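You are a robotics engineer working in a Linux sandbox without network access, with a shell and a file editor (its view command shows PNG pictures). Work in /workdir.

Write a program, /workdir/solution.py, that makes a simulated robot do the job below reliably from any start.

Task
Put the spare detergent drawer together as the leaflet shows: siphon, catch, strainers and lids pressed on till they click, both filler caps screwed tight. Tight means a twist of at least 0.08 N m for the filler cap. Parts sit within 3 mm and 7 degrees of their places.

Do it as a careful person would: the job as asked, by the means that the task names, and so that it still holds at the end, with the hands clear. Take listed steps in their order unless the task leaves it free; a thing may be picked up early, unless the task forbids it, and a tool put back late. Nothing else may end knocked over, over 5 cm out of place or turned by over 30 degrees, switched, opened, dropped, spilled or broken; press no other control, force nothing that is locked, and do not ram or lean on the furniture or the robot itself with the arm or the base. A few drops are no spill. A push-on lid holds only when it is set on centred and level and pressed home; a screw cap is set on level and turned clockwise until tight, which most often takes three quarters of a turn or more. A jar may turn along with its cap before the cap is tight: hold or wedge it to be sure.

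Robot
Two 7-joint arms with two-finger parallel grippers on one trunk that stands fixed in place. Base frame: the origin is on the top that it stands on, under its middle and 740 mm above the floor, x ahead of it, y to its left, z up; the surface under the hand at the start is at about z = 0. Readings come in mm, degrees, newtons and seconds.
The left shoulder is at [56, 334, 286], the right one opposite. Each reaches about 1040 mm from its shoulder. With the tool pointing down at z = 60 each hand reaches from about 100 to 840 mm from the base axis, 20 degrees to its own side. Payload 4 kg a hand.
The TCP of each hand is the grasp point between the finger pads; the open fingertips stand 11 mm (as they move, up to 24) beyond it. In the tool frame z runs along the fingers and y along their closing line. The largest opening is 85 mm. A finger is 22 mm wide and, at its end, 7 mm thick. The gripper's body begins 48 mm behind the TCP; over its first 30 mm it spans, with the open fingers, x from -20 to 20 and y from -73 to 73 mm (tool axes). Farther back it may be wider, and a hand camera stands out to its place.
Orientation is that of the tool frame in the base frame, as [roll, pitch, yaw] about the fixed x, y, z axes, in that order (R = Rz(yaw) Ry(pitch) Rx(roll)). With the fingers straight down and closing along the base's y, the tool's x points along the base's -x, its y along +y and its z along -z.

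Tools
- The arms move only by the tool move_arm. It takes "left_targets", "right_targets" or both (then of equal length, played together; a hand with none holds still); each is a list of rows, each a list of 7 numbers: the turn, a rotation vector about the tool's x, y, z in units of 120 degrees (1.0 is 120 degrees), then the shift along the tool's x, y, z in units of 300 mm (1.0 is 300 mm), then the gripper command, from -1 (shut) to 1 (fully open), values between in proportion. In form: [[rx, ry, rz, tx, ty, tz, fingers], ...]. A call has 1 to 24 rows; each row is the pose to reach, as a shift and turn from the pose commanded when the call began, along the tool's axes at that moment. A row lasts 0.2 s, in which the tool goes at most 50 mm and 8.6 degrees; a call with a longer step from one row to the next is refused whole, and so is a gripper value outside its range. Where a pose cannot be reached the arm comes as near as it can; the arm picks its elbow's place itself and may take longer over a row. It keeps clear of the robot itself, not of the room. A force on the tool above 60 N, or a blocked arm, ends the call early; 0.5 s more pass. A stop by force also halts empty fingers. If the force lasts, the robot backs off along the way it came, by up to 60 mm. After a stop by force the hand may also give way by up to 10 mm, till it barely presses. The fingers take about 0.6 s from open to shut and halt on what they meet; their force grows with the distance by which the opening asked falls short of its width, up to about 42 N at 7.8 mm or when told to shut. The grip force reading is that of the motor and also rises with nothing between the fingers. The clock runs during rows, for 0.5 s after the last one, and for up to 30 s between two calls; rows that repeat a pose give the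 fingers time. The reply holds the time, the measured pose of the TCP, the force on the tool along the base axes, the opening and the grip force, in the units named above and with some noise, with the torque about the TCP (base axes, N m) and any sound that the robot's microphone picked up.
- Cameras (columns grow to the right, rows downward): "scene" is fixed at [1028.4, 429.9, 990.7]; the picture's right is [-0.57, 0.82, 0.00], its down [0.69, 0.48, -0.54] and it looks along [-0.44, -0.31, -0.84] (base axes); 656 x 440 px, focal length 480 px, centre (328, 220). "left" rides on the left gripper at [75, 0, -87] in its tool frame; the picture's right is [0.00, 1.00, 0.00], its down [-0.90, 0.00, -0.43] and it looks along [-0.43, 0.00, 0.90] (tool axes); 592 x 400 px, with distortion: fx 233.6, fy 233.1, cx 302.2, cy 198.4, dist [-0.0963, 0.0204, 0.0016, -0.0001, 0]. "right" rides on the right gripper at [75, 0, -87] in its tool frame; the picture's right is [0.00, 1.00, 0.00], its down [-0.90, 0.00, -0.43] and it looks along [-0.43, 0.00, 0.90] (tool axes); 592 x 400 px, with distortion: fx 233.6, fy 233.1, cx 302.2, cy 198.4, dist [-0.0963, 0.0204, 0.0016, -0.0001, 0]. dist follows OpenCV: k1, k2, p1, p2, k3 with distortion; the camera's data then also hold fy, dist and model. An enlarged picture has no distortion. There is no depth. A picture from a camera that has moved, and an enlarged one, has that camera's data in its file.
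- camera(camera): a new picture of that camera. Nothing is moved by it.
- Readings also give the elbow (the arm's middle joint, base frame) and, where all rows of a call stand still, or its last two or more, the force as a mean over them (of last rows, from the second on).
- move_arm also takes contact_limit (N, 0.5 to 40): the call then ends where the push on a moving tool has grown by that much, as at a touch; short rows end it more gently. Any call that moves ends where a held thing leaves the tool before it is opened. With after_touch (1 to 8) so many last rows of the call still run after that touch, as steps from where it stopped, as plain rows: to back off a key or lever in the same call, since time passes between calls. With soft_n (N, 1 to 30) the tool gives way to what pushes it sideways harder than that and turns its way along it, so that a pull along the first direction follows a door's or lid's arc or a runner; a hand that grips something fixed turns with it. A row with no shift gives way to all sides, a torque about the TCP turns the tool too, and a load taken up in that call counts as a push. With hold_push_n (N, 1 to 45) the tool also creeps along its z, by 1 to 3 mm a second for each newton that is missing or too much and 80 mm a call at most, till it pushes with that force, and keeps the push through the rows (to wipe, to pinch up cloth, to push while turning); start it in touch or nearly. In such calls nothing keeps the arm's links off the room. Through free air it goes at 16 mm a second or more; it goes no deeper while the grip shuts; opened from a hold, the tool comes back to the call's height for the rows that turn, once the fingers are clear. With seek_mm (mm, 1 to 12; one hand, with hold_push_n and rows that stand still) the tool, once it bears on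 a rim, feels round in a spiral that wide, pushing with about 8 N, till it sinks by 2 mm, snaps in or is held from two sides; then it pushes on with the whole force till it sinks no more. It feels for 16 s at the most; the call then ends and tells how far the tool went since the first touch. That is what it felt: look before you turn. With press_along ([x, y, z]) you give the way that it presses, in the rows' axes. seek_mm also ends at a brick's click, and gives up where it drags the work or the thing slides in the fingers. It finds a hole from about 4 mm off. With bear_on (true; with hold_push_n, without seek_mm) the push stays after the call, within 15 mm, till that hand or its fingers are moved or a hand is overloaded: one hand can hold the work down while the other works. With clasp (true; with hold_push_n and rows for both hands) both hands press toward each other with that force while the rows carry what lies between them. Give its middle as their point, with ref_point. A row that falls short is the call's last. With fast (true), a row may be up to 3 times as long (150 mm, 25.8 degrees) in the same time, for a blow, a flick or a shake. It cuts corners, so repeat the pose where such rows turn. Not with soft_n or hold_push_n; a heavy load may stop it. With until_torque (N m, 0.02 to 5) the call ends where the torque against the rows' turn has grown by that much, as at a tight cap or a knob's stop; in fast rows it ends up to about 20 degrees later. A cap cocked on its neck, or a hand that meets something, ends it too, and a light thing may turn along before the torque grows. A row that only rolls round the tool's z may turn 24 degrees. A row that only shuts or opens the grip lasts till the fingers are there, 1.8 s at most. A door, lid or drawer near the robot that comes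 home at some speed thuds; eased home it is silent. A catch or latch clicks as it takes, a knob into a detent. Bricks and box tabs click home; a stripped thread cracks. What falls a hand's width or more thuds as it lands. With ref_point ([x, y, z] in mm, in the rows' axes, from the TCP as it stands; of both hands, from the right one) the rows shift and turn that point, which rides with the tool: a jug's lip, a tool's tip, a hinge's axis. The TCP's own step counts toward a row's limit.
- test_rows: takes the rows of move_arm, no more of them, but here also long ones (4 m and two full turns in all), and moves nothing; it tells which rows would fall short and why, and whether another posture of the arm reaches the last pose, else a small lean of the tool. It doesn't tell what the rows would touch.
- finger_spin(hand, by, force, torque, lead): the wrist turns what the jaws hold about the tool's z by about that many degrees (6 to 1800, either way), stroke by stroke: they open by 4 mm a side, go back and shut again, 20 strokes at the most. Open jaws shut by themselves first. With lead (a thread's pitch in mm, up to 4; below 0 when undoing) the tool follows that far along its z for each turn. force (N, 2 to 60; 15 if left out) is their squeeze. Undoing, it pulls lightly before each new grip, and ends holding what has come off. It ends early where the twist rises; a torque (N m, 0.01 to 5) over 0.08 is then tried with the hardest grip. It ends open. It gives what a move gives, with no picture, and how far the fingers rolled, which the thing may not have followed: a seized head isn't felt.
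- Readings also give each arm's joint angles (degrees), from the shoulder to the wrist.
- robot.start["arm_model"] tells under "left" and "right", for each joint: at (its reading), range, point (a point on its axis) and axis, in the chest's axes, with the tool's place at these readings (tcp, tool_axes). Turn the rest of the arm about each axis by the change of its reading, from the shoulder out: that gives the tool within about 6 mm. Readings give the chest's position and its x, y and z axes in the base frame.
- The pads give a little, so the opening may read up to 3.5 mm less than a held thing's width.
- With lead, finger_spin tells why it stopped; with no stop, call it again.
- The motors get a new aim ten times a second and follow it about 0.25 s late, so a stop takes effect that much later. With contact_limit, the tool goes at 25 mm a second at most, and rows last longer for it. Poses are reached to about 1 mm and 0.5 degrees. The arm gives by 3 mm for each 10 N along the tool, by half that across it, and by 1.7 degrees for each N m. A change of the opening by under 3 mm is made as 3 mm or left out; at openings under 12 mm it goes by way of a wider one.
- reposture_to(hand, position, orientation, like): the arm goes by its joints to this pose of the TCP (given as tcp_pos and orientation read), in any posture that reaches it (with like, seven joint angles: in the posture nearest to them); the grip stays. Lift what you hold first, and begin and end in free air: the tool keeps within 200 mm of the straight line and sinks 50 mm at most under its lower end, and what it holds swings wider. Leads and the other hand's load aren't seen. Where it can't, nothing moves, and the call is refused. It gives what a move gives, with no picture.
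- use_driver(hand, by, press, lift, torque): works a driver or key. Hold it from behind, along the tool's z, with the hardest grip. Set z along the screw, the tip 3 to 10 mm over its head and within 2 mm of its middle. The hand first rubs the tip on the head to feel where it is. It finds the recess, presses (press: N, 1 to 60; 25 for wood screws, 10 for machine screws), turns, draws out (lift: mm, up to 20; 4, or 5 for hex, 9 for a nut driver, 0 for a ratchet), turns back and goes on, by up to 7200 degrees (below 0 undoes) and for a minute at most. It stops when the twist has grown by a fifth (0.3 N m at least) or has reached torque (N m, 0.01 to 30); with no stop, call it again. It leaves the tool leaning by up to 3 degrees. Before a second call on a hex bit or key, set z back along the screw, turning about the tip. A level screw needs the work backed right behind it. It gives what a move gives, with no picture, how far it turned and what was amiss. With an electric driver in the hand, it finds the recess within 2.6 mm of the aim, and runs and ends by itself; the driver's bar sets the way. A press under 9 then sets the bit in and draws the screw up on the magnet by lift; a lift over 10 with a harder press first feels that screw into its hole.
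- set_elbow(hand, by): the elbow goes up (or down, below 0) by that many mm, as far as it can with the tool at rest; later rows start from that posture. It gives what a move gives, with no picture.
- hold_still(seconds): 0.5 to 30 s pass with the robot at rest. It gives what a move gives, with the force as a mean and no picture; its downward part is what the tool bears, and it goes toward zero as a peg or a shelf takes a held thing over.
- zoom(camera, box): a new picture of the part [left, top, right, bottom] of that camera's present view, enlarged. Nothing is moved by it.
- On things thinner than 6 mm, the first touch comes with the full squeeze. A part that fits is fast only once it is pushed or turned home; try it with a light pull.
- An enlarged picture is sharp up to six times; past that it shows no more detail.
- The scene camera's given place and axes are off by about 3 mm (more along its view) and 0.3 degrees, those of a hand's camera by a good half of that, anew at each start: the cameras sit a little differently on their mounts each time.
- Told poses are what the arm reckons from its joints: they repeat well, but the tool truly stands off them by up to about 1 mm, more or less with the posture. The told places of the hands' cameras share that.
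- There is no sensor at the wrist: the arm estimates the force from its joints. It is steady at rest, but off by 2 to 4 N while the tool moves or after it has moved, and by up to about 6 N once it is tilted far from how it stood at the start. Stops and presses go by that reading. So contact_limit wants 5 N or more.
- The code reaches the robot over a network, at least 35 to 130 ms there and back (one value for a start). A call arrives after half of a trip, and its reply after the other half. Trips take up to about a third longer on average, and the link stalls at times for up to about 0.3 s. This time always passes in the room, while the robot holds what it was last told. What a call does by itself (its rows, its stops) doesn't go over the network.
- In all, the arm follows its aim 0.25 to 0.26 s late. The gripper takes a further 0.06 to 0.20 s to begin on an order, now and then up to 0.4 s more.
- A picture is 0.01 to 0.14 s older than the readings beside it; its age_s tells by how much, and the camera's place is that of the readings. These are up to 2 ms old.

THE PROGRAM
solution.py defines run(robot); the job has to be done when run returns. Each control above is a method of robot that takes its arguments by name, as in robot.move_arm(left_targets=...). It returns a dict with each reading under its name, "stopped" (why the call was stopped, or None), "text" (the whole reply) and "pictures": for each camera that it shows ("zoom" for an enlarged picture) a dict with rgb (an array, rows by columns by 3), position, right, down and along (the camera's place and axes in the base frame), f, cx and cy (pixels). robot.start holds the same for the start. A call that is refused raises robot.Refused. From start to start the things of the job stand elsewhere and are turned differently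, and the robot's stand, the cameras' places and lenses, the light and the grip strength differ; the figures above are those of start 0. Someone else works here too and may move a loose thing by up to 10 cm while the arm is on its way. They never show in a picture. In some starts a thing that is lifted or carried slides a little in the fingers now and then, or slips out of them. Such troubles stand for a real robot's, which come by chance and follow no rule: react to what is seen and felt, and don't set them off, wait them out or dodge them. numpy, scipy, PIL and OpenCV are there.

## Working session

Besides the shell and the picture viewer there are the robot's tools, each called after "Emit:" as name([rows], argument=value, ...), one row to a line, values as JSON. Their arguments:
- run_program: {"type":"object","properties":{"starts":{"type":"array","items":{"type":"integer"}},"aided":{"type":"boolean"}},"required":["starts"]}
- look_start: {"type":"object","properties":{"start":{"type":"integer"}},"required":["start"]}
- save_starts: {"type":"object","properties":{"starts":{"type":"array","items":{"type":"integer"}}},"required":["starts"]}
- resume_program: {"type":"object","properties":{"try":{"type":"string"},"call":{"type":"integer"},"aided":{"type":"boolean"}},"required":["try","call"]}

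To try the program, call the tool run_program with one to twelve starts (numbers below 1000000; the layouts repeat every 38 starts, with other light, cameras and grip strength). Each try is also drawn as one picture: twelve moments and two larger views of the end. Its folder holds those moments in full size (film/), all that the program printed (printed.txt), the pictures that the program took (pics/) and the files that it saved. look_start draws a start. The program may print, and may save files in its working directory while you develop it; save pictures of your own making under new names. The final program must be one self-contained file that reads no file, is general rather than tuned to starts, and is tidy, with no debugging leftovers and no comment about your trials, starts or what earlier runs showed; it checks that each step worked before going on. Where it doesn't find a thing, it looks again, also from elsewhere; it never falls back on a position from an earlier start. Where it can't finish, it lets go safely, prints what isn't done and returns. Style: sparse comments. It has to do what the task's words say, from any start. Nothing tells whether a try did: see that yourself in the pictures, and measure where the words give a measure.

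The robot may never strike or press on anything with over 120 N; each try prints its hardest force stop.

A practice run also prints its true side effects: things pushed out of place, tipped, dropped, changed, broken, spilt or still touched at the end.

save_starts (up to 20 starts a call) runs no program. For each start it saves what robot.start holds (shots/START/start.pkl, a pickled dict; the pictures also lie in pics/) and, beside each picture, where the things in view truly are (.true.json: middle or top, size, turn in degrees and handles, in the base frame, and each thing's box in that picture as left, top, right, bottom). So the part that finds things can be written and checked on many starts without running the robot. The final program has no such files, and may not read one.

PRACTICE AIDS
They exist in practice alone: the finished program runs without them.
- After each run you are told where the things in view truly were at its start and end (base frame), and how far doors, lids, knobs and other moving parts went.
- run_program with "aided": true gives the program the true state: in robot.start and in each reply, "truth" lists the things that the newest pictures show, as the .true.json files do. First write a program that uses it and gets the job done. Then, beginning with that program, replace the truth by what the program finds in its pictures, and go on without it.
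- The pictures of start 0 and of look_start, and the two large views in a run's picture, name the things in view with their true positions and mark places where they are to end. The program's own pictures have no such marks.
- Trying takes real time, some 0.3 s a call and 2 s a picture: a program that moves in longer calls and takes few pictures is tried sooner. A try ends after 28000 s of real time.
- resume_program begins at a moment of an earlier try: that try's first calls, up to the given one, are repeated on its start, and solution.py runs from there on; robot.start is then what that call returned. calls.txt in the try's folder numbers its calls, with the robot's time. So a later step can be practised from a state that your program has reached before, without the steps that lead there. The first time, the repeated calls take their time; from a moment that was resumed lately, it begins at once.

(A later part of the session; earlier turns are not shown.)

Emit:
run_program(starts=[394,395,408,411,412,413,414,385,386,390,392,396])

```text
start 394: the program ran to its end; ended at 857 s after 670 calls; force stops 0; side effects: none; picture: runs/043_start394/film.png
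truly, at the start (base frame, mm): detergent drawer tray middle [312.0, -32.0, 23.0], turned -92.0 degrees; drawer front middle [506.0, -402.0, 37.0], turned 82.0 degrees; detergent tank middle [320.0, 111.0, 30.0], turned -88.0 degrees; softener tank middle [225.0, -184.0, 30.0], turned 110.0 degrees; siphon cap middle [388.0, -185.0, 11.0], turned 143.0 degrees; release catch middle [259.0, 295.0, 9.0], turned 153.0 degrees; strainer middle [311.0, 375.0, 9.0], turned -78.0 degrees; detergent tank lid middle [276.0, 222.0, 11.0], turned -84.0 degrees; filler cap middle [590.0, 253.0, 8.0], turned 180.0 degrees; strainer middle [383.0, -254.0, 9.0], turned 93.0 degrees; softener tank lid middle [277.0, -330.0, 11.0], turned -107.0 degrees; filler cap middle [405.0, -457.0, 8.0], turned 69.0 degrees; catch block middle [428.0, 280.0, 9.0], turned -90.0 degrees; leaflet middle [567.0, -64.0, 133.0], turned -92.0 degrees; dish brush middle [648.0, 480.0, 20.0], turned -82.0 degrees
truly, at the end (base frame, mm): detergent drawer tray middle [309.0, -24.0, 23.0], turned -95.0 degrees; powder flap middle [307.0, -24.0, 36.0], turned -95.0 degrees; drawer front middle [194.0, -13.0, 38.0], turned -95.0 degrees; detergent tank middle [322.0, 31.0, 34.0], turned -96.0 degrees; softener tank middle [285.0, -78.0, 34.0], turned 84.0 degrees; siphon cap middle [383.0, -87.0, 36.0], turned 174.0 degrees; release catch middle [405.0, -33.0, 45.0], turned 84.0 degrees; strainer middle [322.0, 31.0, 32.0], turned 174.0 degrees; detergent tank lid middle [322.0, 31.0, 69.0], turned -96.0 degrees; filler cap middle [322.0, 31.0, 78.0], turned -35.0 degrees; softener tank lid middle [285.0, -78.0, 69.0], turned -96.0 degrees; filler cap middle [285.0, -78.0, 78.0], turned -49.0 degrees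; catch block middle [428.0, 280.0, 9.0], turned -90.0 degrees; leaflet middle [567.0, -64.0, 133.0], turned -92.0 degrees; dish brush middle [648.0, 480.0, 20.0], turned -82.0 degrees
The drawer is put together.

start 395: the program ran to its end; ended at 785 s after 572 calls; force stops 0; side effects: none; picture: runs/043_start395/film.png
truly, at the start (base frame, mm): detergent drawer tray middle [285.0, 306.0, 23.0], turned -101.0 degrees; powder flap middle [442.0, 491.0, 32.0], turned -68.0 degrees; drawer front middle [459.0, 178.0, 37.0], turned 101.0 degrees; detergent tank middle [305.0, 453.0, 30.0], turned -89.0 degrees; softener tank middle [239.0, 99.0, 30.0], turned 166.0 degrees; siphon cap middle [78.0, 93.0, 11.0], turned 175.0 degrees; release catch middle [522.0, 569.0, 9.0], turned -126.0 degrees; strainer middle [326.0, 612.0, 9.0], turned 171.0 degrees; detergent tank lid middle [63.0, 541.0, 11.0], turned -152.0 degrees; filler cap middle [240.0, 688.0, 8.0], turned -169.0 degrees; strainer middle [99.0, 217.0, 9.0], turned 62.0 degrees; softener tank lid middle [486.0, -34.0, 11.0], turned -127.0 degrees; filler cap middle [360.0, 77.0, 8.0], turned 69.0 degrees; catch block middle [428.0, 630.0, 9.0], turned -90.0 degrees; leaflet middle [623.0, 292.0, 133.0], turned -89.0 degrees; dish brush middle [648.0, 830.0, 20.0], turned -82.0 degrees
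truly, at the end (base frame, mm): detergent drawer tray middle [296.0, 310.0, 23.0], turned -104.0 degrees; powder flap middle [295.0, 311.0, 36.0], turned -104.0 degrees; drawer front middle [184.0, 339.0, 38.0], turned -105.0 degrees; detergent tank middle [318.0, 363.0, 34.0], turned -105.0 degrees; softener tank middle [265.0, 261.0, 34.0], turned 75.0 degrees; siphon cap middle [360.0, 236.0, 36.0], turned 75.0 degrees; release catch middle [390.0, 286.0, 45.0], turned -104.0 degrees; strainer middle [318.0, 363.0, 32.0], turned 75.0 degrees; detergent tank lid middle [318.0, 363.0, 69.0], turned 75.0 degrees; filler cap middle [318.0, 363.0, 78.0], turned -93.0 degrees; softener tank lid middle [265.0, 261.0, 69.0], turned -105.0 degrees; filler cap middle [265.0, 261.0, 78.0], turned -51.0 degrees; catch block middle [428.0, 630.0, 9.0], turned -90.0 degrees; leaflet middle [623.0, 292.0, 133.0], turned -89.0 degrees
The drawer is put together.

start 408: the program ran to its end; ended at 48 s after 33 calls; force stops 0; side effects: none; picture: runs/043_start408/film.png
truly, at the start (base frame, mm): detergent drawer tray middle [269.0, -337.0, 23.0], turned -94.0 degrees; powder flap middle [59.0, -84.0, 32.0], turned -124.0 degrees; drawer front middle [448.0, -380.0, 37.0], turned -98.0 degrees; detergent tank middle [269.0, -186.0, 30.0], turned -79.0 degrees; softener tank middle [307.0, -579.0, 30.0], turned 157.0 degrees; siphon cap middle [159.0, -705.0, 11.0], turned 19.0 degrees; release catch middle [355.0, -105.0, 9.0], turned 18.0 degrees; strainer middle [-17.0, -86.0, 9.0], turned 87.0 degrees; detergent tank lid middle [210.0, 61.0, 11.0], turned -25.0 degrees; filler cap middle [22.0, -199.0, 8.0], turned 98.0 degrees; strainer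 middle [279.0, -766.0, 9.0], turned 7.0 degrees; softener tank lid middle [78.0, -591.0, 11.0], turned -145.0 degrees; filler cap middle [444.0, -708.0, 8.0], turned 169.0 degrees; catch block middle [378.0, -20.0, 9.0], turned -90.0 degrees; dish brush middle [598.0, 180.0, 20.0], turned -82.0 degrees; leaflet middle [610.0, -319.0, 133.0], turned -90.0 degrees
truly, at the end (base frame, mm): detergent drawer tray middle [269.0, -337.0, 23.0], turned -94.0 degrees; powder flap middle [59.0, -84.0, 32.0], turned -124.0 degrees; drawer front middle [448.0, -380.0, 37.0], turned -98.0 degrees; detergent tank middle [269.0, -186.0, 30.0], turned -79.0 degrees; softener tank middle [307.0, -579.0, 30.0], turned 157.0 degrees; siphon cap middle [159.0, -705.0, 11.0], turned 19.0 degrees; release catch middle [355.0, -105.0, 9.0], turned 18.0 degrees; strainer middle [-17.0, -86.0, 9.0], turned 87.0 degrees; detergent tank lid middle [210.0, 61.0, 11.0], turned -25.0 degrees; filler cap middle [22.0, -199.0, 8.0], turned 98.0 degrees; strainer middle [279.0, -766.0, 9.0], turned 7.0 degrees; softener tank lid middle [78.0, -591.0, 11.0], turned -145.0 degrees; filler cap middle [444.0, -708.0, 8.0], turned 169.0 degrees; leaflet middle [610.0, -319.0, 133.0], turned -90.0 degrees
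CRASH

start 411: the program ran to its end; ended at 1112 s after 770 calls; force stops 0; side effects: none; picture: runs/043_start411/film.png
truly, at the start (base frame, mm): detergent drawer tray middle [309.0, -77.0, 23.0], turned -92.0 degrees; powder flap middle [91.0, 35.0, 32.0], turned 48.0 degrees; drawer front middle [473.0, -158.0, 37.0], turned 92.0 degrees; detergent tank middle [460.0, 94.0, 30.0], turned -180.0 degrees; softener tank middle [212.0, -236.0, 30.0], turned 97.0 degrees; siphon cap middle [100.0, -227.0, 11.0], turned 114.0 degrees; release catch middle [315.0, 102.0, 9.0], turned 30.0 degrees; strainer middle [219.0, 45.0, 9.0], turned -178.0 degrees; detergent tank lid middle [169.0, 222.0, 11.0], turned 103.0 degrees; filler cap middle [414.0, 287.0, 8.0], turned 8.0 degrees; strainer middle [360.0, -223.0, 9.0], turned -99.0 degrees; softener tank lid middle [402.0, -511.0, 11.0], turned 58.0 degrees; filler cap middle [309.0, -310.0, 8.0], turned -16.0 degrees; catch block middle [428.0, 230.0, 9.0], turned -90.0 degrees; leaflet middle [645.0, -150.0, 133.0], turned -91.0 degrees; dish brush middle [648.0, 430.0, 20.0], turned -82.0 degrees
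truly, at the end (base frame, mm): detergent drawer tray middle [310.0, -81.0, 23.0], turned -101.0 degrees; powder flap middle [307.0, -80.0, 36.0], turned 79.0 degrees; drawer front middle [196.0, -59.0, 38.0], turned -101.0 degrees; detergent tank middle [328.0, -27.0, 34.0], turned -101.0 degrees; softener tank middle [281.0, -133.0, 34.0], turned 78.0 degrees; siphon cap middle [377.0, -151.0, 36.0], turned -26.0 degrees; release catch middle [405.0, -99.0, 45.0], turned -101.0 degrees; strainer middle [328.0, -27.0, 32.0], turned -163.0 degrees; detergent tank lid middle [328.0, -27.0, 69.0], turned 79.0 degrees; filler cap middle [328.0, -27.0, 78.0], turned 160.0 degrees; strainer middle [281.0, -133.0, 32.0], turned -87.0 degrees; softener tank lid middle [281.0, -133.0, 69.0], turned 78.0 degrees; filler cap middle [281.0, -133.0, 78.0], turned 137.0 degrees; catch block middle [428.0, 230.0, 9.0], turned -90.0 degrees
The drawer is put together.

start 412: the program ran to its end; ended at 1186 s after 939 calls; force stops 0; side effects: none; picture: runs/043_start412/film.png
truly, at the start (base frame, mm): detergent drawer tray middle [395.0, -156.0, 23.0], turned -37.0 degrees; powder flap middle [61.0, 114.0, 32.0], turned 74.0 degrees; drawer front middle [440.0, -561.0, 37.0], turned 81.0 degrees; detergent tank middle [242.0, -100.0, 30.0], turned -48.0 degrees; softener tank middle [455.0, -366.0, 30.0], turned -36.0 degrees; siphon cap middle [551.0, -246.0, 11.0], turned 147.0 degrees; release catch middle [110.0, -246.0, 9.0], turned 21.0 degrees; strainer middle [210.0, -274.0, 9.0], turned 120.0 degrees; detergent tank lid middle [210.0, -17.0, 11.0], turned -40.0 degrees; filler cap middle [138.0, 32.0, 8.0], turned 111.0 degrees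; strainer middle [298.0, -317.0, 9.0], turned 135.0 degrees; softener tank lid middle [697.0, -419.0, 11.0], turned 74.0 degrees; filler cap middle [379.0, -467.0, 8.0], turned -109.0 degrees; leaflet middle [565.0, 16.0, 133.0], turned -46.0 degrees; catch block middle [211.0, 112.0, 9.0], turned -45.0 degrees
truly, at the end (base frame, mm): detergent drawer tray middle [392.0, -161.0, 23.0], turned -47.0 degrees; powder flap middle [390.0, -162.0, 36.0], turned -47.0 degrees; drawer front middle [306.0, -239.0, 38.0], turned -47.0 degrees; detergent tank middle [359.0, -115.0, 34.0], turned -48.0 degrees; softener tank middle [417.0, -215.0, 34.0], turned -48.0 degrees; siphon cap middle [489.0, -148.0, 36.0], turned -152.0 degrees; release catch middle [463.0, -96.0, 45.0], turned 133.0 degrees; detergent tank lid middle [359.0, -115.0, 69.0], turned -48.0 degrees; filler cap middle [359.0, -115.0, 78.0], turned -87.0 degrees; strainer middle [417.0, -215.0, 32.0], turned 147.0 degrees; softener tank lid middle [417.0, -215.0, 69.0], turned 132.0 degrees; filler cap middle [417.0, -215.0, 78.0], turned 98.0 degrees; leaflet middle [565.0, 16.0, 133.0], turned -46.0 degrees; catch block middle [211.0, 112.0, 9.0], turned -45.0 degrees
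The drawer is put together.

start 413: the program ran to its end; ended at 961 s after 685 calls; force stops 0; side effects: none; picture: runs/043_start413/film.png
truly, at the start (base frame, mm): detergent drawer tray middle [284.0, -197.0, 23.0], turned -86.0 degrees; powder flap middle [92.0, -14.0, 32.0], turned 42.0 degrees; drawer front middle [411.0, -520.0, 37.0], turned 13.0 degrees; detergent tank middle [326.0, -35.0, 30.0], turned -87.0 degrees; softener tank middle [299.0, -344.0, 30.0], turned -86.0 degrees; siphon cap middle [254.0, -503.0, 11.0], turned -97.0 degrees; release catch middle [212.0, 192.0, 9.0], turned -61.0 degrees; strainer middle [222.0, 113.0, 9.0], turned -72.0 degrees; detergent tank lid middle [304.0, 38.0, 11.0], turned -90.0 degrees; filler cap middle [161.0, -13.0, 8.0], turned 17.0 degrees; softener tank lid middle [159.0, -429.0, 11.0], turned -165.0 degrees; filler cap middle [479.0, -316.0, 8.0], turned -124.0 degrees; catch block middle [428.0, 130.0, 9.0], turned -90.0 degrees; leaflet middle [646.0, -120.0, 133.0], turned -87.0 degrees; dish brush middle [648.0, 330.0, 20.0], turned -82.0 degrees; plastic cup middle [648.0, -820.0, 50.0], turned -90.0 degrees
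truly, at the end (base frame, mm): detergent drawer tray middle [293.0, -209.0, 23.0], turned -98.0 degrees; powder flap middle [291.0, -208.0, 36.0], turned 82.0 degrees; drawer front middle [178.0, -193.0, 38.0], turned -98.0 degrees; detergent tank middle [308.0, -154.0, 34.0], turned -98.0 degrees; softener tank middle [267.0, -262.0, 34.0], turned -98.0 degrees; siphon cap middle [364.0, -275.0, 36.0], turned 172.0 degrees; release catch middle [389.0, -222.0, 45.0], turned -98.0 degrees; detergent tank lid middle [308.0, -154.0, 69.0], turned -98.0 degrees; filler cap middle [308.0, -154.0, 78.0], turned -125.0 degrees; softener tank lid middle [267.0, -262.0, 69.0], turned -98.0 degrees; filler cap middle [267.0, -262.0, 78.0], turned 46.0 degrees; catch block middle [428.0, 130.0, 9.0], turned -90.0 degrees; leaflet middle [646.0, -120.0, 133.0], turned -87.0 degrees; dish brush middle [648.0, 330.0, 20.0], turned -82.0 degrees
The drawer is put together.

start 414: the program ran to its end; ended at 904 s after 662 calls; force stops 0; side effects: none; picture: runs/043_start414/film.png
truly, at the start (base frame, mm): detergent drawer tray middle [309.0, 122.0, 23.0], turned -89.0 degrees; powder flap middle [90.0, 421.0, 32.0], turned 9.0 degrees; drawer front middle [443.0, -231.0, 37.0], turned -85.0 degrees; detergent tank middle [319.0, 270.0, 30.0], turned -91.0 degrees; softener tank middle [146.0, -105.0, 30.0], turned 96.0 degrees; siphon cap middle [274.0, -28.0, 11.0], turned 103.0 degrees; release catch middle [499.0, 174.0, 9.0], turned -57.0 degrees; strainer middle [192.0, 519.0, 9.0], turned -169.0 degrees; detergent tank lid middle [334.0, 343.0, 11.0], turned -92.0 degrees; filler cap middle [409.0, 538.0, 8.0], turned -82.0 degrees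; strainer middle [118.0, 11.0, 9.0], turned -99.0 degrees; softener tank lid middle [309.0, -294.0, 11.0], turned 172.0 degrees; filler cap middle [119.0, -256.0, 8.0], turned -159.0 degrees; catch block middle [428.0, 430.0, 9.0], turned -90.0 degrees; dish brush middle [648.0, 630.0, 20.0], turned -82.0 degrees; leaflet middle [646.0, 179.0, 133.0], turned -87.0 degrees
truly, at the end (base frame, mm): detergent drawer tray middle [318.0, 128.0, 23.0], turned -98.0 degrees; powder flap middle [316.0, 128.0, 36.0], turned -98.0 degrees; drawer front middle [204.0, 143.0, 38.0], turned -98.0 degrees; detergent tank middle [333.0, 183.0, 34.0], turned -98.0 degrees; softener tank middle [293.0, 74.0, 34.0], turned 82.0 degrees; siphon cap middle [390.0, 61.0, 36.0], turned 172.0 degrees; release catch middle [414.0, 115.0, 45.0], turned 83.0 degrees; detergent tank lid middle [333.0, 183.0, 69.0], turned -98.0 degrees; filler cap middle [333.0, 183.0, 78.0], turned 1.0 degrees; softener tank lid middle [293.0, 74.0, 69.0], turned -98.0 degrees; filler cap middle [293.0, 74.0, 78.0], turned 72.0 degrees; catch block middle [428.0, 430.0, 9.0], turned -90.0 degrees; leaflet middle [646.0, 179.0, 133.0], turned -87.0 degrees
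The drawer is put together.

start 385: the program ran to its end; ended at 877 s after 621 calls; force stops 0; side effects: none; picture: runs/043_start385/film.png
truly, at the start (base frame, mm): detergent drawer tray middle [385.0, -205.0, 23.0], turned 124.0 degrees; powder flap middle [388.0, 20.0, 32.0], turned -122.0 degrees; drawer front middle [439.0, -464.0, 37.0], turned 47.0 degrees; detergent tank middle [79.0, -154.0, 30.0], turned -136.0 degrees; softener tank middle [562.0, -318.0, 30.0], turned 26.0 degrees; siphon cap middle [738.0, -456.0, 11.0], turned -165.0 degrees; release catch middle [333.0, -30.0, 9.0], turned -141.0 degrees; strainer middle [88.0, 83.0, 9.0], turned 144.0 degrees; detergent tank lid middle [233.0, -8.0, 11.0], turned -38.0 degrees; strainer middle [512.0, -496.0, 9.0], turned 57.0 degrees; softener tank lid middle [281.0, -431.0, 11.0], turned 32.0 degrees; filler cap middle [585.0, -463.0, 8.0], turned -9.0 degrees; leaflet middle [666.0, -59.0, 133.0], turned -39.0 degrees
truly, at the end (base frame, mm): detergent drawer tray middle [391.0, -200.0, 23.0], turned 114.0 degrees; powder flap middle [393.0, -199.0, 36.0], turned -66.0 degrees; drawer front middle [497.0, -153.0, 38.0], turned 114.0 degrees; detergent tank middle [407.0, -254.0, 34.0], turned -67.0 degrees; softener tank middle [385.0, -141.0, 34.0], turned 113.0 degrees; siphon cap middle [296.0, -180.0, 36.0], turned 38.0 degrees; release catch middle [303.0, -239.0, 45.0], turned -66.0 degrees; detergent tank lid middle [407.0, -254.0, 69.0], turned -67.0 degrees; filler cap middle [385.0, -141.0, 78.0], turned -35.0 degrees; strainer middle [407.0, -254.0, 32.0], turned -172.0 degrees; softener tank lid middle [385.0, -141.0, 69.0], turned 113.0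 degrees; filler cap middle [407.0, -254.0, 78.0], turned 179.0 degrees; leaflet middle [666.0, -59.0, 133.0], turned -39.0 degrees; catch block middle [211.0, 112.0, 9.0], turned -45.0 degrees; dish brush middle [225.0, 409.0, 20.0], turned -37.0 degrees
The drawer is put together.

start 386: the program ran to its end; ended at 814 s after 578 calls; force stops 0; side effects: none; picture: runs/043_start386/film.png
truly, at the start (base frame, mm): detergent drawer tray middle [291.0, -128.0, 23.0], turned -84.0 degrees; powder flap middle [228.0, 283.0, 32.0], turned 46.0 degrees; drawer front middle [386.0, -348.0, 37.0], turned -78.0 degrees; detergent tank middle [354.0, 67.0, 30.0], turned 64.0 degrees; softener tank middle [106.0, -585.0, 30.0], turned 131.0 degrees; siphon cap middle [285.0, -553.0, 11.0], turned -134.0 degrees; release catch middle [407.0, 299.0, 9.0], turned 39.0 degrees; filler cap middle [449.0, 240.0, 8.0], turned -99.0 degrees; strainer middle [484.0, -186.0, 9.0], turned -110.0 degrees; softener tank lid middle [181.0, -435.0, 11.0], turned 59.0 degrees; filler cap middle [376.0, -484.0, 8.0], turned 55.0 degrees; leaflet middle [614.0, -83.0, 133.0], turned -89.0 degrees; catch block middle [378.0, 180.0, 9.0], turned -90.0 degrees; dish brush middle [598.0, 380.0, 20.0], turned -82.0 degrees
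truly, at the end (base frame, mm): detergent drawer tray middle [297.0, -138.0, 23.0], turned -93.0 degrees; powder flap middle [295.0, -139.0, 36.0], turned -93.0 degrees; drawer front middle [182.0, -134.0, 38.0], turned -93.0 degrees; detergent tank middle [307.0, -82.0, 34.0], turned 87.0 degrees; softener tank middle [277.0, -194.0, 34.0], turned -93.0 degrees; siphon cap middle [375.0, -198.0, 36.0], turned -98.0 degrees; release catch middle [394.0, -143.0, 45.0], turned 88.0 degrees; detergent tank lid middle [307.0, -82.0, 69.0], turned 87.0 degrees; filler cap middle [307.0, -82.0, 78.0], turned 35.0 degrees; strainer middle [307.0, -82.0, 32.0], turned 178.0 degrees; softener tank lid middle [277.0, -194.0, 69.0], turned 87.0 degrees; filler cap middle [277.0, -194.0, 78.0], turned -69.0 degrees; catch block middle [378.0, 180.0, 9.0], turned -90.0 degrees; leaflet middle [614.0, -83.0, 133.0], turned -89.0 degrees
The drawer is put together.

start 390: the program ran to its end; ended at 876 s after 645 calls; force stops 0; side effects: none; picture: runs/043_start390/film.png
truly, at the start (base frame, mm): detergent drawer tray middle [271.0, 164.0, 23.0], turned 82.0 degrees; powder flap middle [461.0, 494.0, 32.0], turned -172.0 degrees; drawer front middle [314.0, -55.0, 37.0], turned -67.0 degrees; detergent tank middle [271.0, 313.0, 30.0], turned -91.0 degrees; softener tank middle [168.0, 7.0, 30.0], turned 89.0 degrees; siphon cap middle [416.0, -176.0, 11.0], turned 36.0 degrees; release catch middle [293.0, 472.0, 9.0], turned -120.0 degrees; strainer middle [411.0, 370.0, 9.0], turned 1.0 degrees; detergent tank lid middle [87.0, 458.0, 11.0], turned -117.0 degrees; filler cap middle [312.0, 572.0, 8.0], turned 26.0 degrees; strainer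 middle [413.0, -41.0, 9.0], turned 12.0 degrees; softener tank lid middle [106.0, -137.0, 11.0], turned 139.0 degrees; filler cap middle [462.0, 12.0, 8.0], turned 104.0 degrees; catch block middle [378.0, 480.0, 9.0], turned -90.0 degrees; leaflet middle [615.0, 170.0, 133.0], turned -88.0 degrees; dish brush middle [598.0, 680.0, 20.0], turned -82.0 degrees
truly, at the end (base frame, mm): detergent drawer tray middle [269.0, 167.0, 23.0], turned 78.0 degrees; powder flap middle [271.0, 166.0, 36.0], turned 78.0 degrees; drawer front middle [382.0, 142.0, 38.0], turned 78.0 degrees; detergent tank middle [250.0, 113.0, 34.0], turned -103.0 degrees; softener tank middle [299.0, 218.0, 34.0], turned -103.0 degrees; siphon cap middle [203.0, 239.0, 36.0], turned -102.0 degrees; release catch middle [175.0, 188.0, 45.0], turned -103.0 degrees; strainer middle [299.0, 218.0, 32.0], turned 48.0 degrees; detergent tank lid middle [250.0, 113.0, 69.0], turned 77.0 degrees; filler cap middle [299.0, 218.0, 78.0], turned 89.0 degrees; softener tank lid middle [299.0, 218.0, 69.0], turned -103.0 degrees; filler cap middle [250.0, 113.0, 78.0], turned -44.0 degrees; leaflet middle [615.0, 170.0, 133.0], turned -88.0 degrees; catch block middle [378.0, 480.0, 9.0], turned -90.0 degrees; dish brush middle [598.0, 680.0, 20.0], turned -82.0 degrees
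The drawer is put together.

start 392: the program ran to its end; ended at 1023 s after 725 calls; force stops 0; side effects: none; picture: runs/043_start392/film.png
truly, at the start (base frame, mm): detergent drawer tray middle [331.0, 112.0, 23.0], turned -93.0 degrees; powder flap middle [341.0, 340.0, 32.0], turned 63.0 degrees; drawer front middle [418.0, -116.0, 37.0], turned -79.0 degrees; detergent tank middle [275.0, 250.0, 30.0], turned -87.0 degrees; softener tank middle [172.0, -56.0, 30.0], turned 89.0 degrees; siphon cap middle [278.0, -266.0, 11.0], turned 150.0 degrees; release catch middle [249.0, 447.0, 9.0], turned -109.0 degrees; strainer middle [98.0, 152.0, 9.0], turned 152.0 degrees; detergent tank lid middle [427.0, 523.0, 11.0], turned 100.0 degrees; filler cap middle [220.0, 541.0, 8.0], turned 30.0 degrees; strainer middle [325.0, -71.0, 9.0], turned 84.0 degrees; softener tank lid middle [271.0, -188.0, 11.0], turned 92.0 degrees; filler cap middle [119.0, -210.0, 8.0], turned -44.0 degrees; catch block middle [428.0, 430.0, 9.0], turned -90.0 degrees; dish brush middle [648.0, 630.0, 20.0], turned -82.0 degrees; leaflet middle [623.0, 126.0, 133.0], turned -76.0 degrees
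truly, at the end (base frame, mm): detergent drawer tray middle [337.0, 112.0, 23.0], turned -97.0 degrees; powder flap middle [335.0, 112.0, 36.0], turned 83.0 degrees; drawer front middle [222.0, 125.0, 38.0], turned -97.0 degrees; detergent tank middle [351.0, 166.0, 34.0], turned -97.0 degrees; softener tank middle [312.0, 58.0, 34.0], turned 83.0 degrees; siphon cap middle [410.0, 47.0, 36.0], turned 8.0 degrees; release catch middle [433.0, 101.0, 45.0], turned 84.0 degrees; detergent tank lid middle [351.0, 166.0, 69.0], turned 83.0 degrees; filler cap middle [351.0, 166.0, 78.0], turned 100.0 degrees; softener tank lid middle [312.0, 58.0, 69.0], turned 83.0 degrees; filler cap middle [312.0, 58.0, 78.0], turned 67.0 degrees; catch block middle [428.0, 430.0, 9.0], turned -90.0 degrees; dish brush middle [648.0, 630.0, 20.0], turned -82.0 degrees; leaflet middle [623.0, 126.0, 133.0], turned -76.0 degrees
The drawer is put together.

start 396: the program ran to its end; ended at 817 s after 648 calls; force stops 0; side effects: none; picture: runs/043_start396/film.png
truly, at the start (base frame, mm): detergent drawer tray middle [296.0, -173.0, 23.0], turned -87.0 degrees; powder flap middle [261.0, 140.0, 32.0], turned -27.0 degrees; drawer front middle [397.0, -555.0, 37.0], turned 13.0 degrees; detergent tank middle [316.0, -33.0, 30.0], turned 92.0 degrees; softener tank middle [326.0, -352.0, 30.0], turned -32.0 degrees; siphon cap middle [277.0, -472.0, 11.0], turned -137.0 degrees; release catch middle [629.0, 53.0, 9.0], turned 140.0 degrees; strainer middle [61.0, -177.0, 9.0], turned 87.0 degrees; detergent tank lid middle [352.0, 51.0, 11.0], turned -87.0 degrees; filler cap middle [220.0, 208.0, 8.0], turned 102.0 degrees; strainer middle [219.0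, -402.0, 9.0], turned 32.0 degrees; filler cap middle [444.0, -355.0, 8.0], turned 129.0 degrees; leaflet middle [600.0, -253.0, 133.0], turned -86.0 degrees; catch block middle [428.0, 130.0, 9.0], turned -90.0 degrees; dish brush middle [648.0, 330.0, 20.0], turned -82.0 degrees
truly, at the end (base frame, mm): detergent drawer tray middle [299.0, -178.0, 23.0], turned -94.0 degrees; powder flap middle [297.0, -178.0, 36.0], turned -93.0 degrees; drawer front middle [184.0, -172.0, 38.0], turned -94.0 degrees; detergent tank middle [310.0, -123.0, 34.0], turned 86.0 degrees; softener tank middle [278.0, -233.0, 34.0], turned -94.0 degrees; siphon cap middle [375.0, -240.0, 36.0], turned 68.0 degrees; release catch middle [396.0, -184.0, 45.0], turned -93.0 degrees; detergent tank lid middle [310.0, -123.0, 69.0], turned -94.0 degrees; filler cap middle [310.0, -123.0, 78.0], turned -111.0 degrees; softener tank lid middle [278.0, -233.0, 69.0], turned -94.0 degrees; filler cap middle [278.0, -233.0, 78.0], turned -10.0 degrees; catch block middle [428.0, 130.0, 9.0], turned -90.0 degrees; leaflet middle [600.0, -253.0, 133.0], turned -86.0 degrees
The drawer is put together.
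```

```bash
cd /workdir; tail -25 runs/043_start408/log.txt | cut -c1-200; for r in runs/043_*; do echo "== $r $(tail -1 $r/log.txt)"; grep TROUBLE $r/log.txt | cut -c1-140; done
```

```text
   0.0 #0 survey
   5.1 #11 search
  18.5 #16 make_way left
  44.3  if not t.known] + doubtful)
    ~~~~~~~~~^^^^^^^^^^^^^^^^^^^^^^^^^^^^^^^^^^^^^^^^^^^^^^^^^^^^^^^^^^^^^^^^
  File "solution.py", line 2199, in scan
    old={t:(t.T,t.trust,t.middle) for t in things if t.known}; _scan(self,hand,whole,things,*a)
                                                               ~~~~~^^^^^^^^^^^^^^^^^^^^^^^^^^^
  File "solution.py", line 1621, in scan
    guesses += [(thing, T) for T in self.guesses(thing, whole, mask)]
                                    ~~~~~~~~~~~~^^^^^^^^^^^^^^^^^^^^
  File "solution.py", line 1603, in guesses
    return sightings(thing.kind, [whole], [mask])
  File "solution.py", line 1402, in sightings
    pairs = probe_table(kind, way)[slope, bearing].reshape(len(spots), -1, 3) @ turn(Z, -yaw)
            ~~~~~~~~~~~~~~~~~~~~~~~~~~~~~~~~~~~~~~~~~~~~~~^^^^^^^^^^^^^^^^^^^
ValueError: cannot reshape array of size 0 into shape (0,newaxis,3)

  44.3 cpu 29.121996804
== runs/043_start385  875.8 cpu 146.75015482
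  87.8   TROUBLE the release catch is no longer where it was
== runs/043_start386  812.9 cpu 92.570062207
== runs/043_start390  875.5 cpu 123.562754565
  84.2   TROUBLE the left hand did not arrive: stopped in row 1 (left hand): the force on the tool changed by as much as was asked; the comm
 278.0   TROUBLE the softener tank has slipped from the right hand
 279.6   TROUBLE the right hand did not arrive: stopped (right hand): the held thing left the tool; the commanded pose is now the measured o
== runs/043_start392 1021.8 cpu 135.644126306
 249.2   TROUBLE the detergent tank is no longer where it was
 284.2   TROUBLE the detergent tank sticks on its way in
 490.2   TROUBLE reposture_to was refused: it found no way there; nothing moved
 494.3   TROUBLE reposture_to was refused: it found no way there; nothing moved
 602.2   TROUBLE the filler cap of the detergent lid has slipped from the left hand
 636.1   TROUBLE reposture_to was refused: it found no way there; nothing moved
 648.0   TROUBLE the filler cap of the detergent lid does not sit in the fingers as it should
 650.6   TROUBLE the filler cap of the detergent lid does not sit in the fingers as it should
== runs/043_start394  855.9 cpu 108.494605345
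 299.8   TROUBLE the softener tank is no longer where it was
== runs/043_start395  784.3 cpu 89.466296739
== runs/043_start396  816.0 cpu 93.435336874
 308.4   TROUBLE the strainer of the detergent tank is no longer where it was
 391.8   TROUBLE reposture_to was refused: it found no way there; nothing moved
== runs/043_start408   44.3 cpu 29.121996804
== runs/043_start411 1110.7 cpu 209.565181886
 263.6   TROUBLE the detergent tank is no longer where it was
 378.2   TROUBLE the strainer of the detergent tank has slipped from the right hand
== runs/043_start412 1184.9 cpu 275.673463904
 179.0   TROUBLE reposture_to was refused: it found no way there; nothing moved
 287.9   TROUBLE the strainer of the detergent tank is no longer where it was
 415.6   TROUBLE the strainer of the softener tank has slipped from the left hand
 594.7   TROUBLE the strainer of the softener tank is the other way round
 610.5   TROUBLE the strainer of the softener tank has slipped from the left hand
1169.3   TROUBLE the drawer front sticks on its way in
== runs/043_start413  960.3 cpu 122.014364189
 398.5   TROUBLE the strainer of the softener tank is the other way round
 482.4   TROUBLE the left hand has no free way
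== runs/043_start414  903.5 cpu 130.112429253
 472.0   TROUBLE reposture_to was refused: it found no way there; nothing moved
 865.5   TROUBLE the drawer front is no longer where it was
```

```bash
cd /workdir; ./lg 043_start413 150 | awk '$1>355 && $1<500' | grep -v "cont=6\|hold=" | head -60; echo; ./lg 043_start392 150 | awk '$1>262 && $1<312' | head -40
```

```text
 357.9 #333 move_arm {'heard': 'snap'}
 361.9 fit87 drawer s=0.67 n=2.78 d=[-0.2 0 -0.8] r=[0 0 0.3]
 361.9 fit88 drawer detergent tank s=0.75 n=0.82 d=[-0.3 -0.2 0 ] r=[0 0 -0.1]
 361.9 #338 take strainer of the softener tank cost 13 right
 367.5 scan right strainer of:+0.44 d=[ 2.2 -0.9 0.1] a=0
 373.8 fit89 low s=0.66 w=0.43 d=[-0.2 0.1 0.2]
 378.4 fit90 load strainer s=0.61 n=0.76 d=[-0.1 -0.1 0 ] r=[0 0.2 0.3]
 378.4 fit91 load strainer s=0.61 n=0.81 d=[0 0.1 -0.2] r=[0 0 0.7]
 378.4 #355 hand_over strainer of the softener tank
 378.4 #355 make_way left
 388.7 fit92 load strainer s=0.54 n=0.79 d=[0 0.1 0.1] r=[0.4 -0.1 0.2]
 388.7 fit93 load strainer s=0.54 n=0.84 d=[-0.2 0.3 0 ] r=[0.6 -0.3 0.1]
 396.2 fit94 hand_over strainer s=0.56 n=0.87 d=[-1.6 -1.2 0.4] r=[-0.1 0.1 0 ]
 398.5 fit95 hand_over strainer s=0.54 n=0.89 d=[0.2 -0.6 0.1] r=[-0.1 0.1 0.1]
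 398.5 fit96 note_hold strainer s=0.39 n=0.81 d=[1 0.1 -0.4] r=[0 0.1 0.1]
 398.5 TROUBLE the strainer of the softener tank is the other way round
 399.9 #367 recover strainer of the softener tank
 402.0 #368 set_down strainer of the softener tank cost 27 right
 402.0 #368 make_way left
 430.7 #374 cont=18 off [-442.7 2.5 26.6] F [-0.2 2.8 1.6] M [-0.49, -0.11, -0.22] o 17.9
 435.7 #377 take strainer of the softener tank cost 15 right
 446.6 scan right strainer of:+0.36 d=[-0.8 -1 0 ] a=180
 446.6 #386 take strainer of the softener tank cost 14 right
 459.5 scan right strainer of:+0.48 d=[ 0.3 -0.9 0.1] a=0
 465.6 fit97 low s=0.69 w=0.41 d=[-0.1 0.4 0.1]
 470.5 fit98 load strainer s=0.63 n=0.76 d=[0.2 0 -0.1] r=[0.3 0 0 ]
 470.5 fit99 load strainer s=0.63 n=0.76 d=[0.2 -0.2 -0.3] r=[0.1 0 -0.1]
 470.5 #402 hand_over strainer of the softener tank
 478.8 fit100 load strainer s=0.59 n=0.76 d=[0 0.1 -0.1] r=[-0.1 0.1 -0.1]
 478.8 fit101 load strainer s=0.59 n=0.77 d=[-0.1 0.1 -0.3] r=[-0.1 0.1 -0.1]
 478.8 #405 make_way left
 482.4 TROUBLE the left hand has no free way
 482.4 #406 recover strainer of the softener tank
 485.8 #407 hand_over strainer of the softener tank
 488.9 fit102 load strainer s=0.59 n=0.76 d=[0 0.2 0 ] r=[0 0.2 0.1]
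 488.9 fit103 load strainer s=0.59 n=0.77 d=[-0.2 0.4 -0.2] r=[0 0.1 0 ]
 495.4 fit104 hand_over strainer s=0.55 n=0.92 d=[-1.8 -0.9 0.6] r=[-0.2 0 -0.1]
 497.7 fit105 hand_over strainer s=0.52 n=0.93 d=[0.2 0.1 -0.1] r=[-0.1 0.1 0 ]

 262.7 fit42 low s=0.84 w=0.84 d=[ 0.2 0.1 0 ]
 267.7 fit43 load detergent tank s=0.76 n=0.41 d=[0.6 0 -0.1] r=[0 -0.4 0.1]
 267.7 fit44 load detergent tank s=0.80 n=0.41 d=[0.2 0 -1.4] r=[-0.1 0.5 0.1]
 267.7 #233 insert detergent tank
 270.4 fit45 load detergent tank s=0.75 n=0.41 d=[0.5 0 -0.1] r=[-0.1 -0.3 0.2]
 270.4 fit46 load detergent tank s=0.79 n=0.41 d=[0.2 0 -1.1] r=[-0.1 0.4 0.1]
 270.4 fit47 drawer s=0.82 n=1.15 d=[-1.5 -0.5 -0.1] r=[0 0 0.1]
 274.2 #239 cont=18 off [-0.5 -0.2 51.2] F [ 0.7 -1.4 0.9] M [0.41, 0.08, -0.16] o 50.0
 274.2 fit48 load detergent tank s=0.75 n=0.41 d=[0.5 0 -0.1] r=[0 -0.4 0.1]
 274.2 fit49 load detergent tank s=0.79 n=0.41 d=[0.2 0 -1.1] r=[0 0.3 0.1]
 274.2 fit50 drawer s=0.86 n=1.10 d=[0.2 0.1 -0.2] r=[0 0 0]
 275.9 #243 cont=18 off [-0.1 -0.2 43.8] F [ 0.2 -1.9 1.2] M [0.39, -0.01, 0.13] o 50.0
 277.6 #244 cont=6 off [-0.6 0 37.7] F [ 1 -1.8 1 ] M [0.34, 0.14, 0.02] o 50.0
 280.6 #245 cont=8 off [-0.7 0.4 3.7] F [ 1 -1 0.9] M [0.19, -0.09, -0.03] o 50.0
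 282.6 #246 hold=12 off [-1.4 0.7 3.2] F [ 0.1 -2.1 9.4] M [-0.06, -0.15, -0.13] o 50.0
 284.2 #247 hold=1 off [-0.6 0.5 3.6] F [ 1.2 -1 -0.6] M [0.13, -0.05, -0.08] o 50.0
 284.2 TROUBLE the detergent tank sticks on its way in
 284.2 #247 recover detergent tank
 286.7 #249 insert detergent tank
 287.6 fit51 load detergent tank s=0.55 n=0.41 d=[1.4 -0.2 -0.1] r=[0.2 -2.3 -0.2]
 287.6 fit52 load detergent tank s=0.79 n=0.42 d=[0.3 -0.1 -4 ] r=[-0.2 0.3 -0.1]
 287.6 fit53 drawer s=0.81 n=1.17 d=[-0.3 0.3 -0.1] r=[0 0 -0.6]
 291.5 #255 cont=18 off [ 0 -0.6 50.9] F [ 1 -1 -0.8] M [0.27, 0.18, 0.01] o 50.0
 291.5 fit54 load detergent tank s=0.80 n=0.42 d=[0.1 -0.1 0 ] r=[0.1 0.1 -0.1]
 291.5 fit55 load detergent tank s=0.80 n=0.42 d=[0 0 0] r=[0.2 0.1 -0.1]
 291.5 fit56 drawer s=0.87 n=1.15 d=[0 0 0] r=[0 0 0]
 293.2 #259 cont=18 off [ 0.4 -0.6 43.7] F [ 1.2 -1.3 -0.6] M [0.2, 0.08, -0.04] o 50.0
 294.9 #260 cont=6 off [ 0.1 -0.5 37 ] F [ 1 -2 -0.9] M [0.31, 0.11, -0.02] o 50.0
 297.5 #261 cont=8 off [ 0.8 -0.3 -0.8] F [ 0.8 -1.3 0.3] M [0.45, 0.04, -0.07] o 50.0
 300.0 fit57 drawer s=0.73 n=2.65 d=[0 -0.5 -0.3] r=[0 0 0]
 300.0 fit58 insert detergent tank s=0.91 n=0.58 d=[-0.6 -0.5 -0.1] r=[0.5 -0.2 0 ]
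 300.0 #266 take softener tank cost 4 left
 300.0 #266 make_way right
 311.7 scan left softener ta:+0.82 d=[ 2.7 0.8 0 ] a=0
```

```bash
cd /workdir; ./lg 043_start392 150 | awk '$1>590 && $1<680' | head -50; echo;  ./lg 043_start412 150 | awk '$1>1140' | head -60
```

```text
 595.0 fit138 low s=0.54 w=0.35 d=[-0.3 -0.3 0 ]
 600.0 fit139 load filler cap of s=0.60 n=0.77 d=[-1.1 -0.7 -0.1] r=[0 0.2 0 ]
 600.0 fit140 load filler cap of s=0.64 n=0.77 d=[-0.4 -0.4 -1.1] r=[0.7 -0.4 0.1]
 600.0 #510 insert filler cap of the detergent lid
 602.2 #511 reposture_to stopped (left hand): the held thing left the tool 
 602.2 TROUBLE the filler cap of the detergent lid has slipped from the left hand
 602.2 #511 recover filler cap of the detergent lid
 603.0 #512 search
 607.5 scan left filler cap :0.53
 607.5 #519 take filler cap of the detergent lid cost 19 right
 607.5 #519 make_way left
 621.5 scan right filler cap :+0.62 d=[-1.6 0.2 -0.1] a=0
 631.3 fit141 low s=0.47 w=0.47 d=[-0.1 -0.1 -0.1]
 636.1 fit142 load filler cap of s=0.43 n=0.98 d=[0 -0.2 0 ] r=[0 0 0.1]
 636.1 fit143 load filler cap of s=0.55 n=0.90 d=[0.1 0.8 -3.4] r=[2.3 0.9 0.2]
 636.1 fit144 load filler cap of s=0.52 n=1.02 d=[0.2 0.5 -3.1] r=[-0.1 0.4 0.1]
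 636.1 #537 hand_over filler cap of the detergent lid
 636.1 REFUSED reposture_to it found no way there; nothing moved
 636.1 TROUBLE reposture_to was refused: it found no way there; nothing moved
 648.0 fit145 load filler cap of s=0.30 n=0.96 d=[-0.3 -0.1 0.8] r=[-0.7 0.2 0.2]
 648.0 fit146 load filler cap of s=0.29 n=0.90 d=[0.2 1.1 0.5] r=[-4 0.9 2.1]
 648.0 fit147 load filler cap of s=0.25 n=1.09 d=[-2 2.1 -3.6] r=[-38.6 8.7 23.6]
 648.0 TROUBLE the filler cap of the detergent lid does not sit in the fingers as it should
 648.0 #540 recover filler cap of the detergent lid
 649.6 #541 hand_over filler cap of the detergent lid
 650.6 fit148 load filler cap of s=0.30 n=0.96 d=[0.1 -0.2 0.5] r=[-0.7 0.1 0.4]
 650.6 fit149 load filler cap of s=0.29 n=0.90 d=[0.2 1.3 0.3] r=[-5.6 1.2 3.1]
 650.6 fit150 load filler cap of s=0.34 n=0.94 d=[-0.3 2 -0.6] r=[-14.7 3.3 8.6]
 650.6 TROUBLE the filler cap of the detergent lid does not sit in the fingers as it should
 650.6 #543 recover filler cap of the detergent lid
 652.2 #544 set_down filler cap of the detergent lid cost 33 right
 671.1 #547 cont=18 off [271.9 -72.7 -28.6] F [ 0.4 -0.8 1.6] M [0.29, 0.19, 0.1] o 34.0
 673.8 #548 cont=6 off [271.8 -72.7 -53.2] F [ 0.1 -0.3 2.8] M [0.31, 0.19, 0.15] o 34.0
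 676.0 #550 take filler cap of the detergent lid cost 19 left
 676.0 #550 make_way right

1144.9 fit185 load drawer front s=0.77 n=0.38 d=[0.3 0.2 0 ] r=[0.1 0.7 -0.1]
1144.9 fit186 load drawer front s=0.78 n=0.38 d=[0.3 0.2 -0.3] r=[0.3 0.7 -0.1]
1144.9 #905 insert drawer front
1155.1 fit187 load drawer front s=0.58 n=0.39 d=[-0.1 0 0 ] r=[1 0.5 0 ]
1155.1 fit188 load drawer front s=0.68 n=0.42 d=[-0.5 -0.1 -2.4] r=[2.4 1.8 0 ]
1155.1 fit189 drawer s=0.71 n=2.69 d=[-0.7 -0.4 0.2] r=[0 0 0.3]
1159.0 #911 cont=18 off [ 0.7 0.2 54.5] F [-0.1 1 -0.1] M [-0.23, -0.03, 0.18] o 11.9
1159.0 fit190 load drawer front s=0.63 n=0.41 d=[0.4 -0.9 0 ] r=[1.5 0.6 0.1]
1159.0 fit191 load drawer front s=0.72 n=0.40 d=[0.1 -0.9 -4.2] r=[-0.3 -0.8 0.3]
1159.0 fit192 drawer s=0.72 n=2.22 d=[0.1 -0.2 0 ] r=[0 0 -0.1]
1161.7 #915 cont=18 off [ 0.1 0.7 23.1] F [ 0.6 -0.2 -1.3] M [0.08, 0.16, 0.23] o 11.9
1164.2 #916 cont=6 off [ 0.2 0.6 16.8] F [ 3.1 -0.6 -1 ] M [-0.05, 0.25, 0.14] o 11.9
1165.8 #917 cont=8 off [-0.6 -0.1 6.1] F [ 1.7 3.1 -1.8] M [-0.44, 0.14, 0.02] o 11.9
1167.8 #918 hold=12 off [-1.1 0.1 4.5] F [-0.5 -1.3 11.7] M [0.21, 0.4, 0.14] o 11.9
1169.3 #919 hold=1 off [-0.9 0.1 5.3] F [ 0.4 1.1 -0.1] M [-0.12, 0.1, 0.13] o 11.9
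1169.3 TROUBLE the drawer front sticks on its way in
1169.3 #919 recover drawer front
1172.0 #921 insert drawer front
1172.8 fit193 load drawer front s=0.57 n=0.40 d=[0.7 -0.9 0 ] r=[1 0.2 0.2]
1172.8 fit194 load drawer front s=0.70 n=0.40 d=[-0.2 -0.4 -3.5] r=[2 1.1 0.1]
1172.8 fit195 drawer s=0.67 n=2.71 d=[-1.5 0.4 0.1] r=[0 0 0.2]
1176.6 #927 cont=18 off [-0.2 -0.4 53.6] F [ 1.3 0 -1.7] M [-0.07, 0.22, 0.18] o 11.9
1176.6 fit196 load drawer front s=0.73 n=0.40 d=[-0.5 0.4 0 ] r=[0.1 0.1 0.1]
1176.6 fit197 load drawer front s=0.72 n=0.40 d=[0.2 -0.4 -1.1] r=[-1.9 -1.8 0.2]
1176.6 fit198 drawer s=0.72 n=2.27 d=[-0.3 0 0.2] r=[0 0 -0.4]
1179.2 #931 cont=18 off [ 0.7 -0.4 23.1] F [ 1 -0.2 -1.5] M [0.06, 0.21, 0.28] o 11.9
1181.0 #932 cont=6 off [ 0.3 0 16.3] F [ 1.2 0.6 -1.5] M [-0.06, 0.1, 0.27] o 11.9
1182.9 #933 cont=8 off [-0.1 0.3 1.9] F [-0.5 0 -1.2] M [0.03, 0.0, 0.15] o 11.9
1184.9 fit199 drawer s=0.67 n=3.21 d=[0 -0.5 0.1] r=[0 -0.1 0 ]
1184.9 fit200 insert drawer front s=0.73 n=0.70 d=[-0.1 0.1 -0.3] r=[1.2 -1.7 0.2]
1184.9 #938 withdraw
1184.9 cpu 275.673463904
```

```bash
cd /workdir; export OPENBLAS_NUM_THREADS=1; cat > /tmp/ed.py <<'EOF'
exec(open('dev/sub.py').read())
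sub('src/g_search.py',
"""    middles = spots + apply(kind.rests[0], kind.shape.middle)
""","""    if not len(spots):
        return []
    middles = spots + apply(kind.rests[0], kind.shape.middle)
""")
sub('src/h_sight.py',
"""        spots = spots[self.in_sight(view, spots, ()) > 0]
        pixels = view.project(spots)[0]
""","""        pixels = view.project(spots)[0]
""",
"""        gaudy &= balls(spots[:, None], 0).gap(self.room.obstacles(), 40.0) > 25
""","""        gaudy &= (self.in_sight(view, spots, ()) > 0) & (balls(spots[:, None], 0).gap(self.room.obstacles(), 40.0) > 25)
""")
sub('src/i_job.py',"""    except Trouble as trouble:
        print(f'Stopped: {trouble}.')""","""    except Exception as trouble:
        print(f'Stopped: {trouble}.')""")
open('dev/e9.py','w').write('''def _guard(name):
    f=getattr(Job,name)
    def g(self,*a):
        try: return f(self,*a)
        except Trouble: raise
        except Exception: log(traceback.format_exc()[-1200:]); print('CRASH'); raise
    setattr(Job,name,g)
for _n in('survey','bring','withdraw'): _guard(_n)
_run=run
def run(robot):
    _run(robot); log('cpu',time.process_time())
''')
EOF
python3 /tmp/ed.py; cat > t31.py <<'EOF'
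exec(open('/workdir/dev/off.py').read())
r='runs/043_start408'; job=state(r+'/state0011.pkl'); L,R=job.hands
print(job.leaflet.known,job.tray.known)
def hv(h,n):
    v=View(pic(r,n),h.mount,balance=h.balance); v.blockers=h.blockers()+h.other.blockers(); return v
arms=L.blockers()+R.blockers(); p=pic(r,9); sc=View(p,blockers=arms,balance=table_balance(View(p,blockers=arms)))
views=[hv(L,10),hv(R,11),sc]
th=job.tray if job.leaflet.known else job.leaflet; masks=[uncovered(v,job.room.screens()) for v in views]
S=sightings(th.kind,views,masks,most=12)
true=pose(turn(Z,-94),(269,-337,0)) if job.leaflet.known else pose(turn(Z,-90),(610,-319,0))
for T in S+[true]:
    F=job.identify(th,views,T,wobble=3.0); print(T[:3,3],np.degrees(np.arctan2(T[1,0],T[0,0])).round(),'->',F.T[:3,3],'%.2f %.2f'%(F.score,F.worth))
cv2.imwrite('v/m.png',np.hstack([draw(v,[(th.shape,F.T)])[:399,:590] for v in views]))
for v in views: job.note_clutter(v)
EOF
python3 t31.py
```

```text
True False
[849.9 107.7   0. ] -171.0 -> [846.4 117.9  -0. ] 0.18 0.04
[866.6 127.5   0. ] 97.0 -> [861.6 133.4  -0. ] 0.21 0.04
[847.1 110.5   0. ] 11.0 -> [846.2 117.6   0. ] 0.18 0.04
[792.8 457.9   0. ] 149.0 -> [784.1 459.2  -0. ] 0.16 0.03
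[869.1 144.4   0. ] -69.0 -> [847.9 166.6   0. ] 0.17 0.03
[ 269. -337.    0.] -94.0 -> [ 276.6 -335.8    0. ] 0.61 0.31
```

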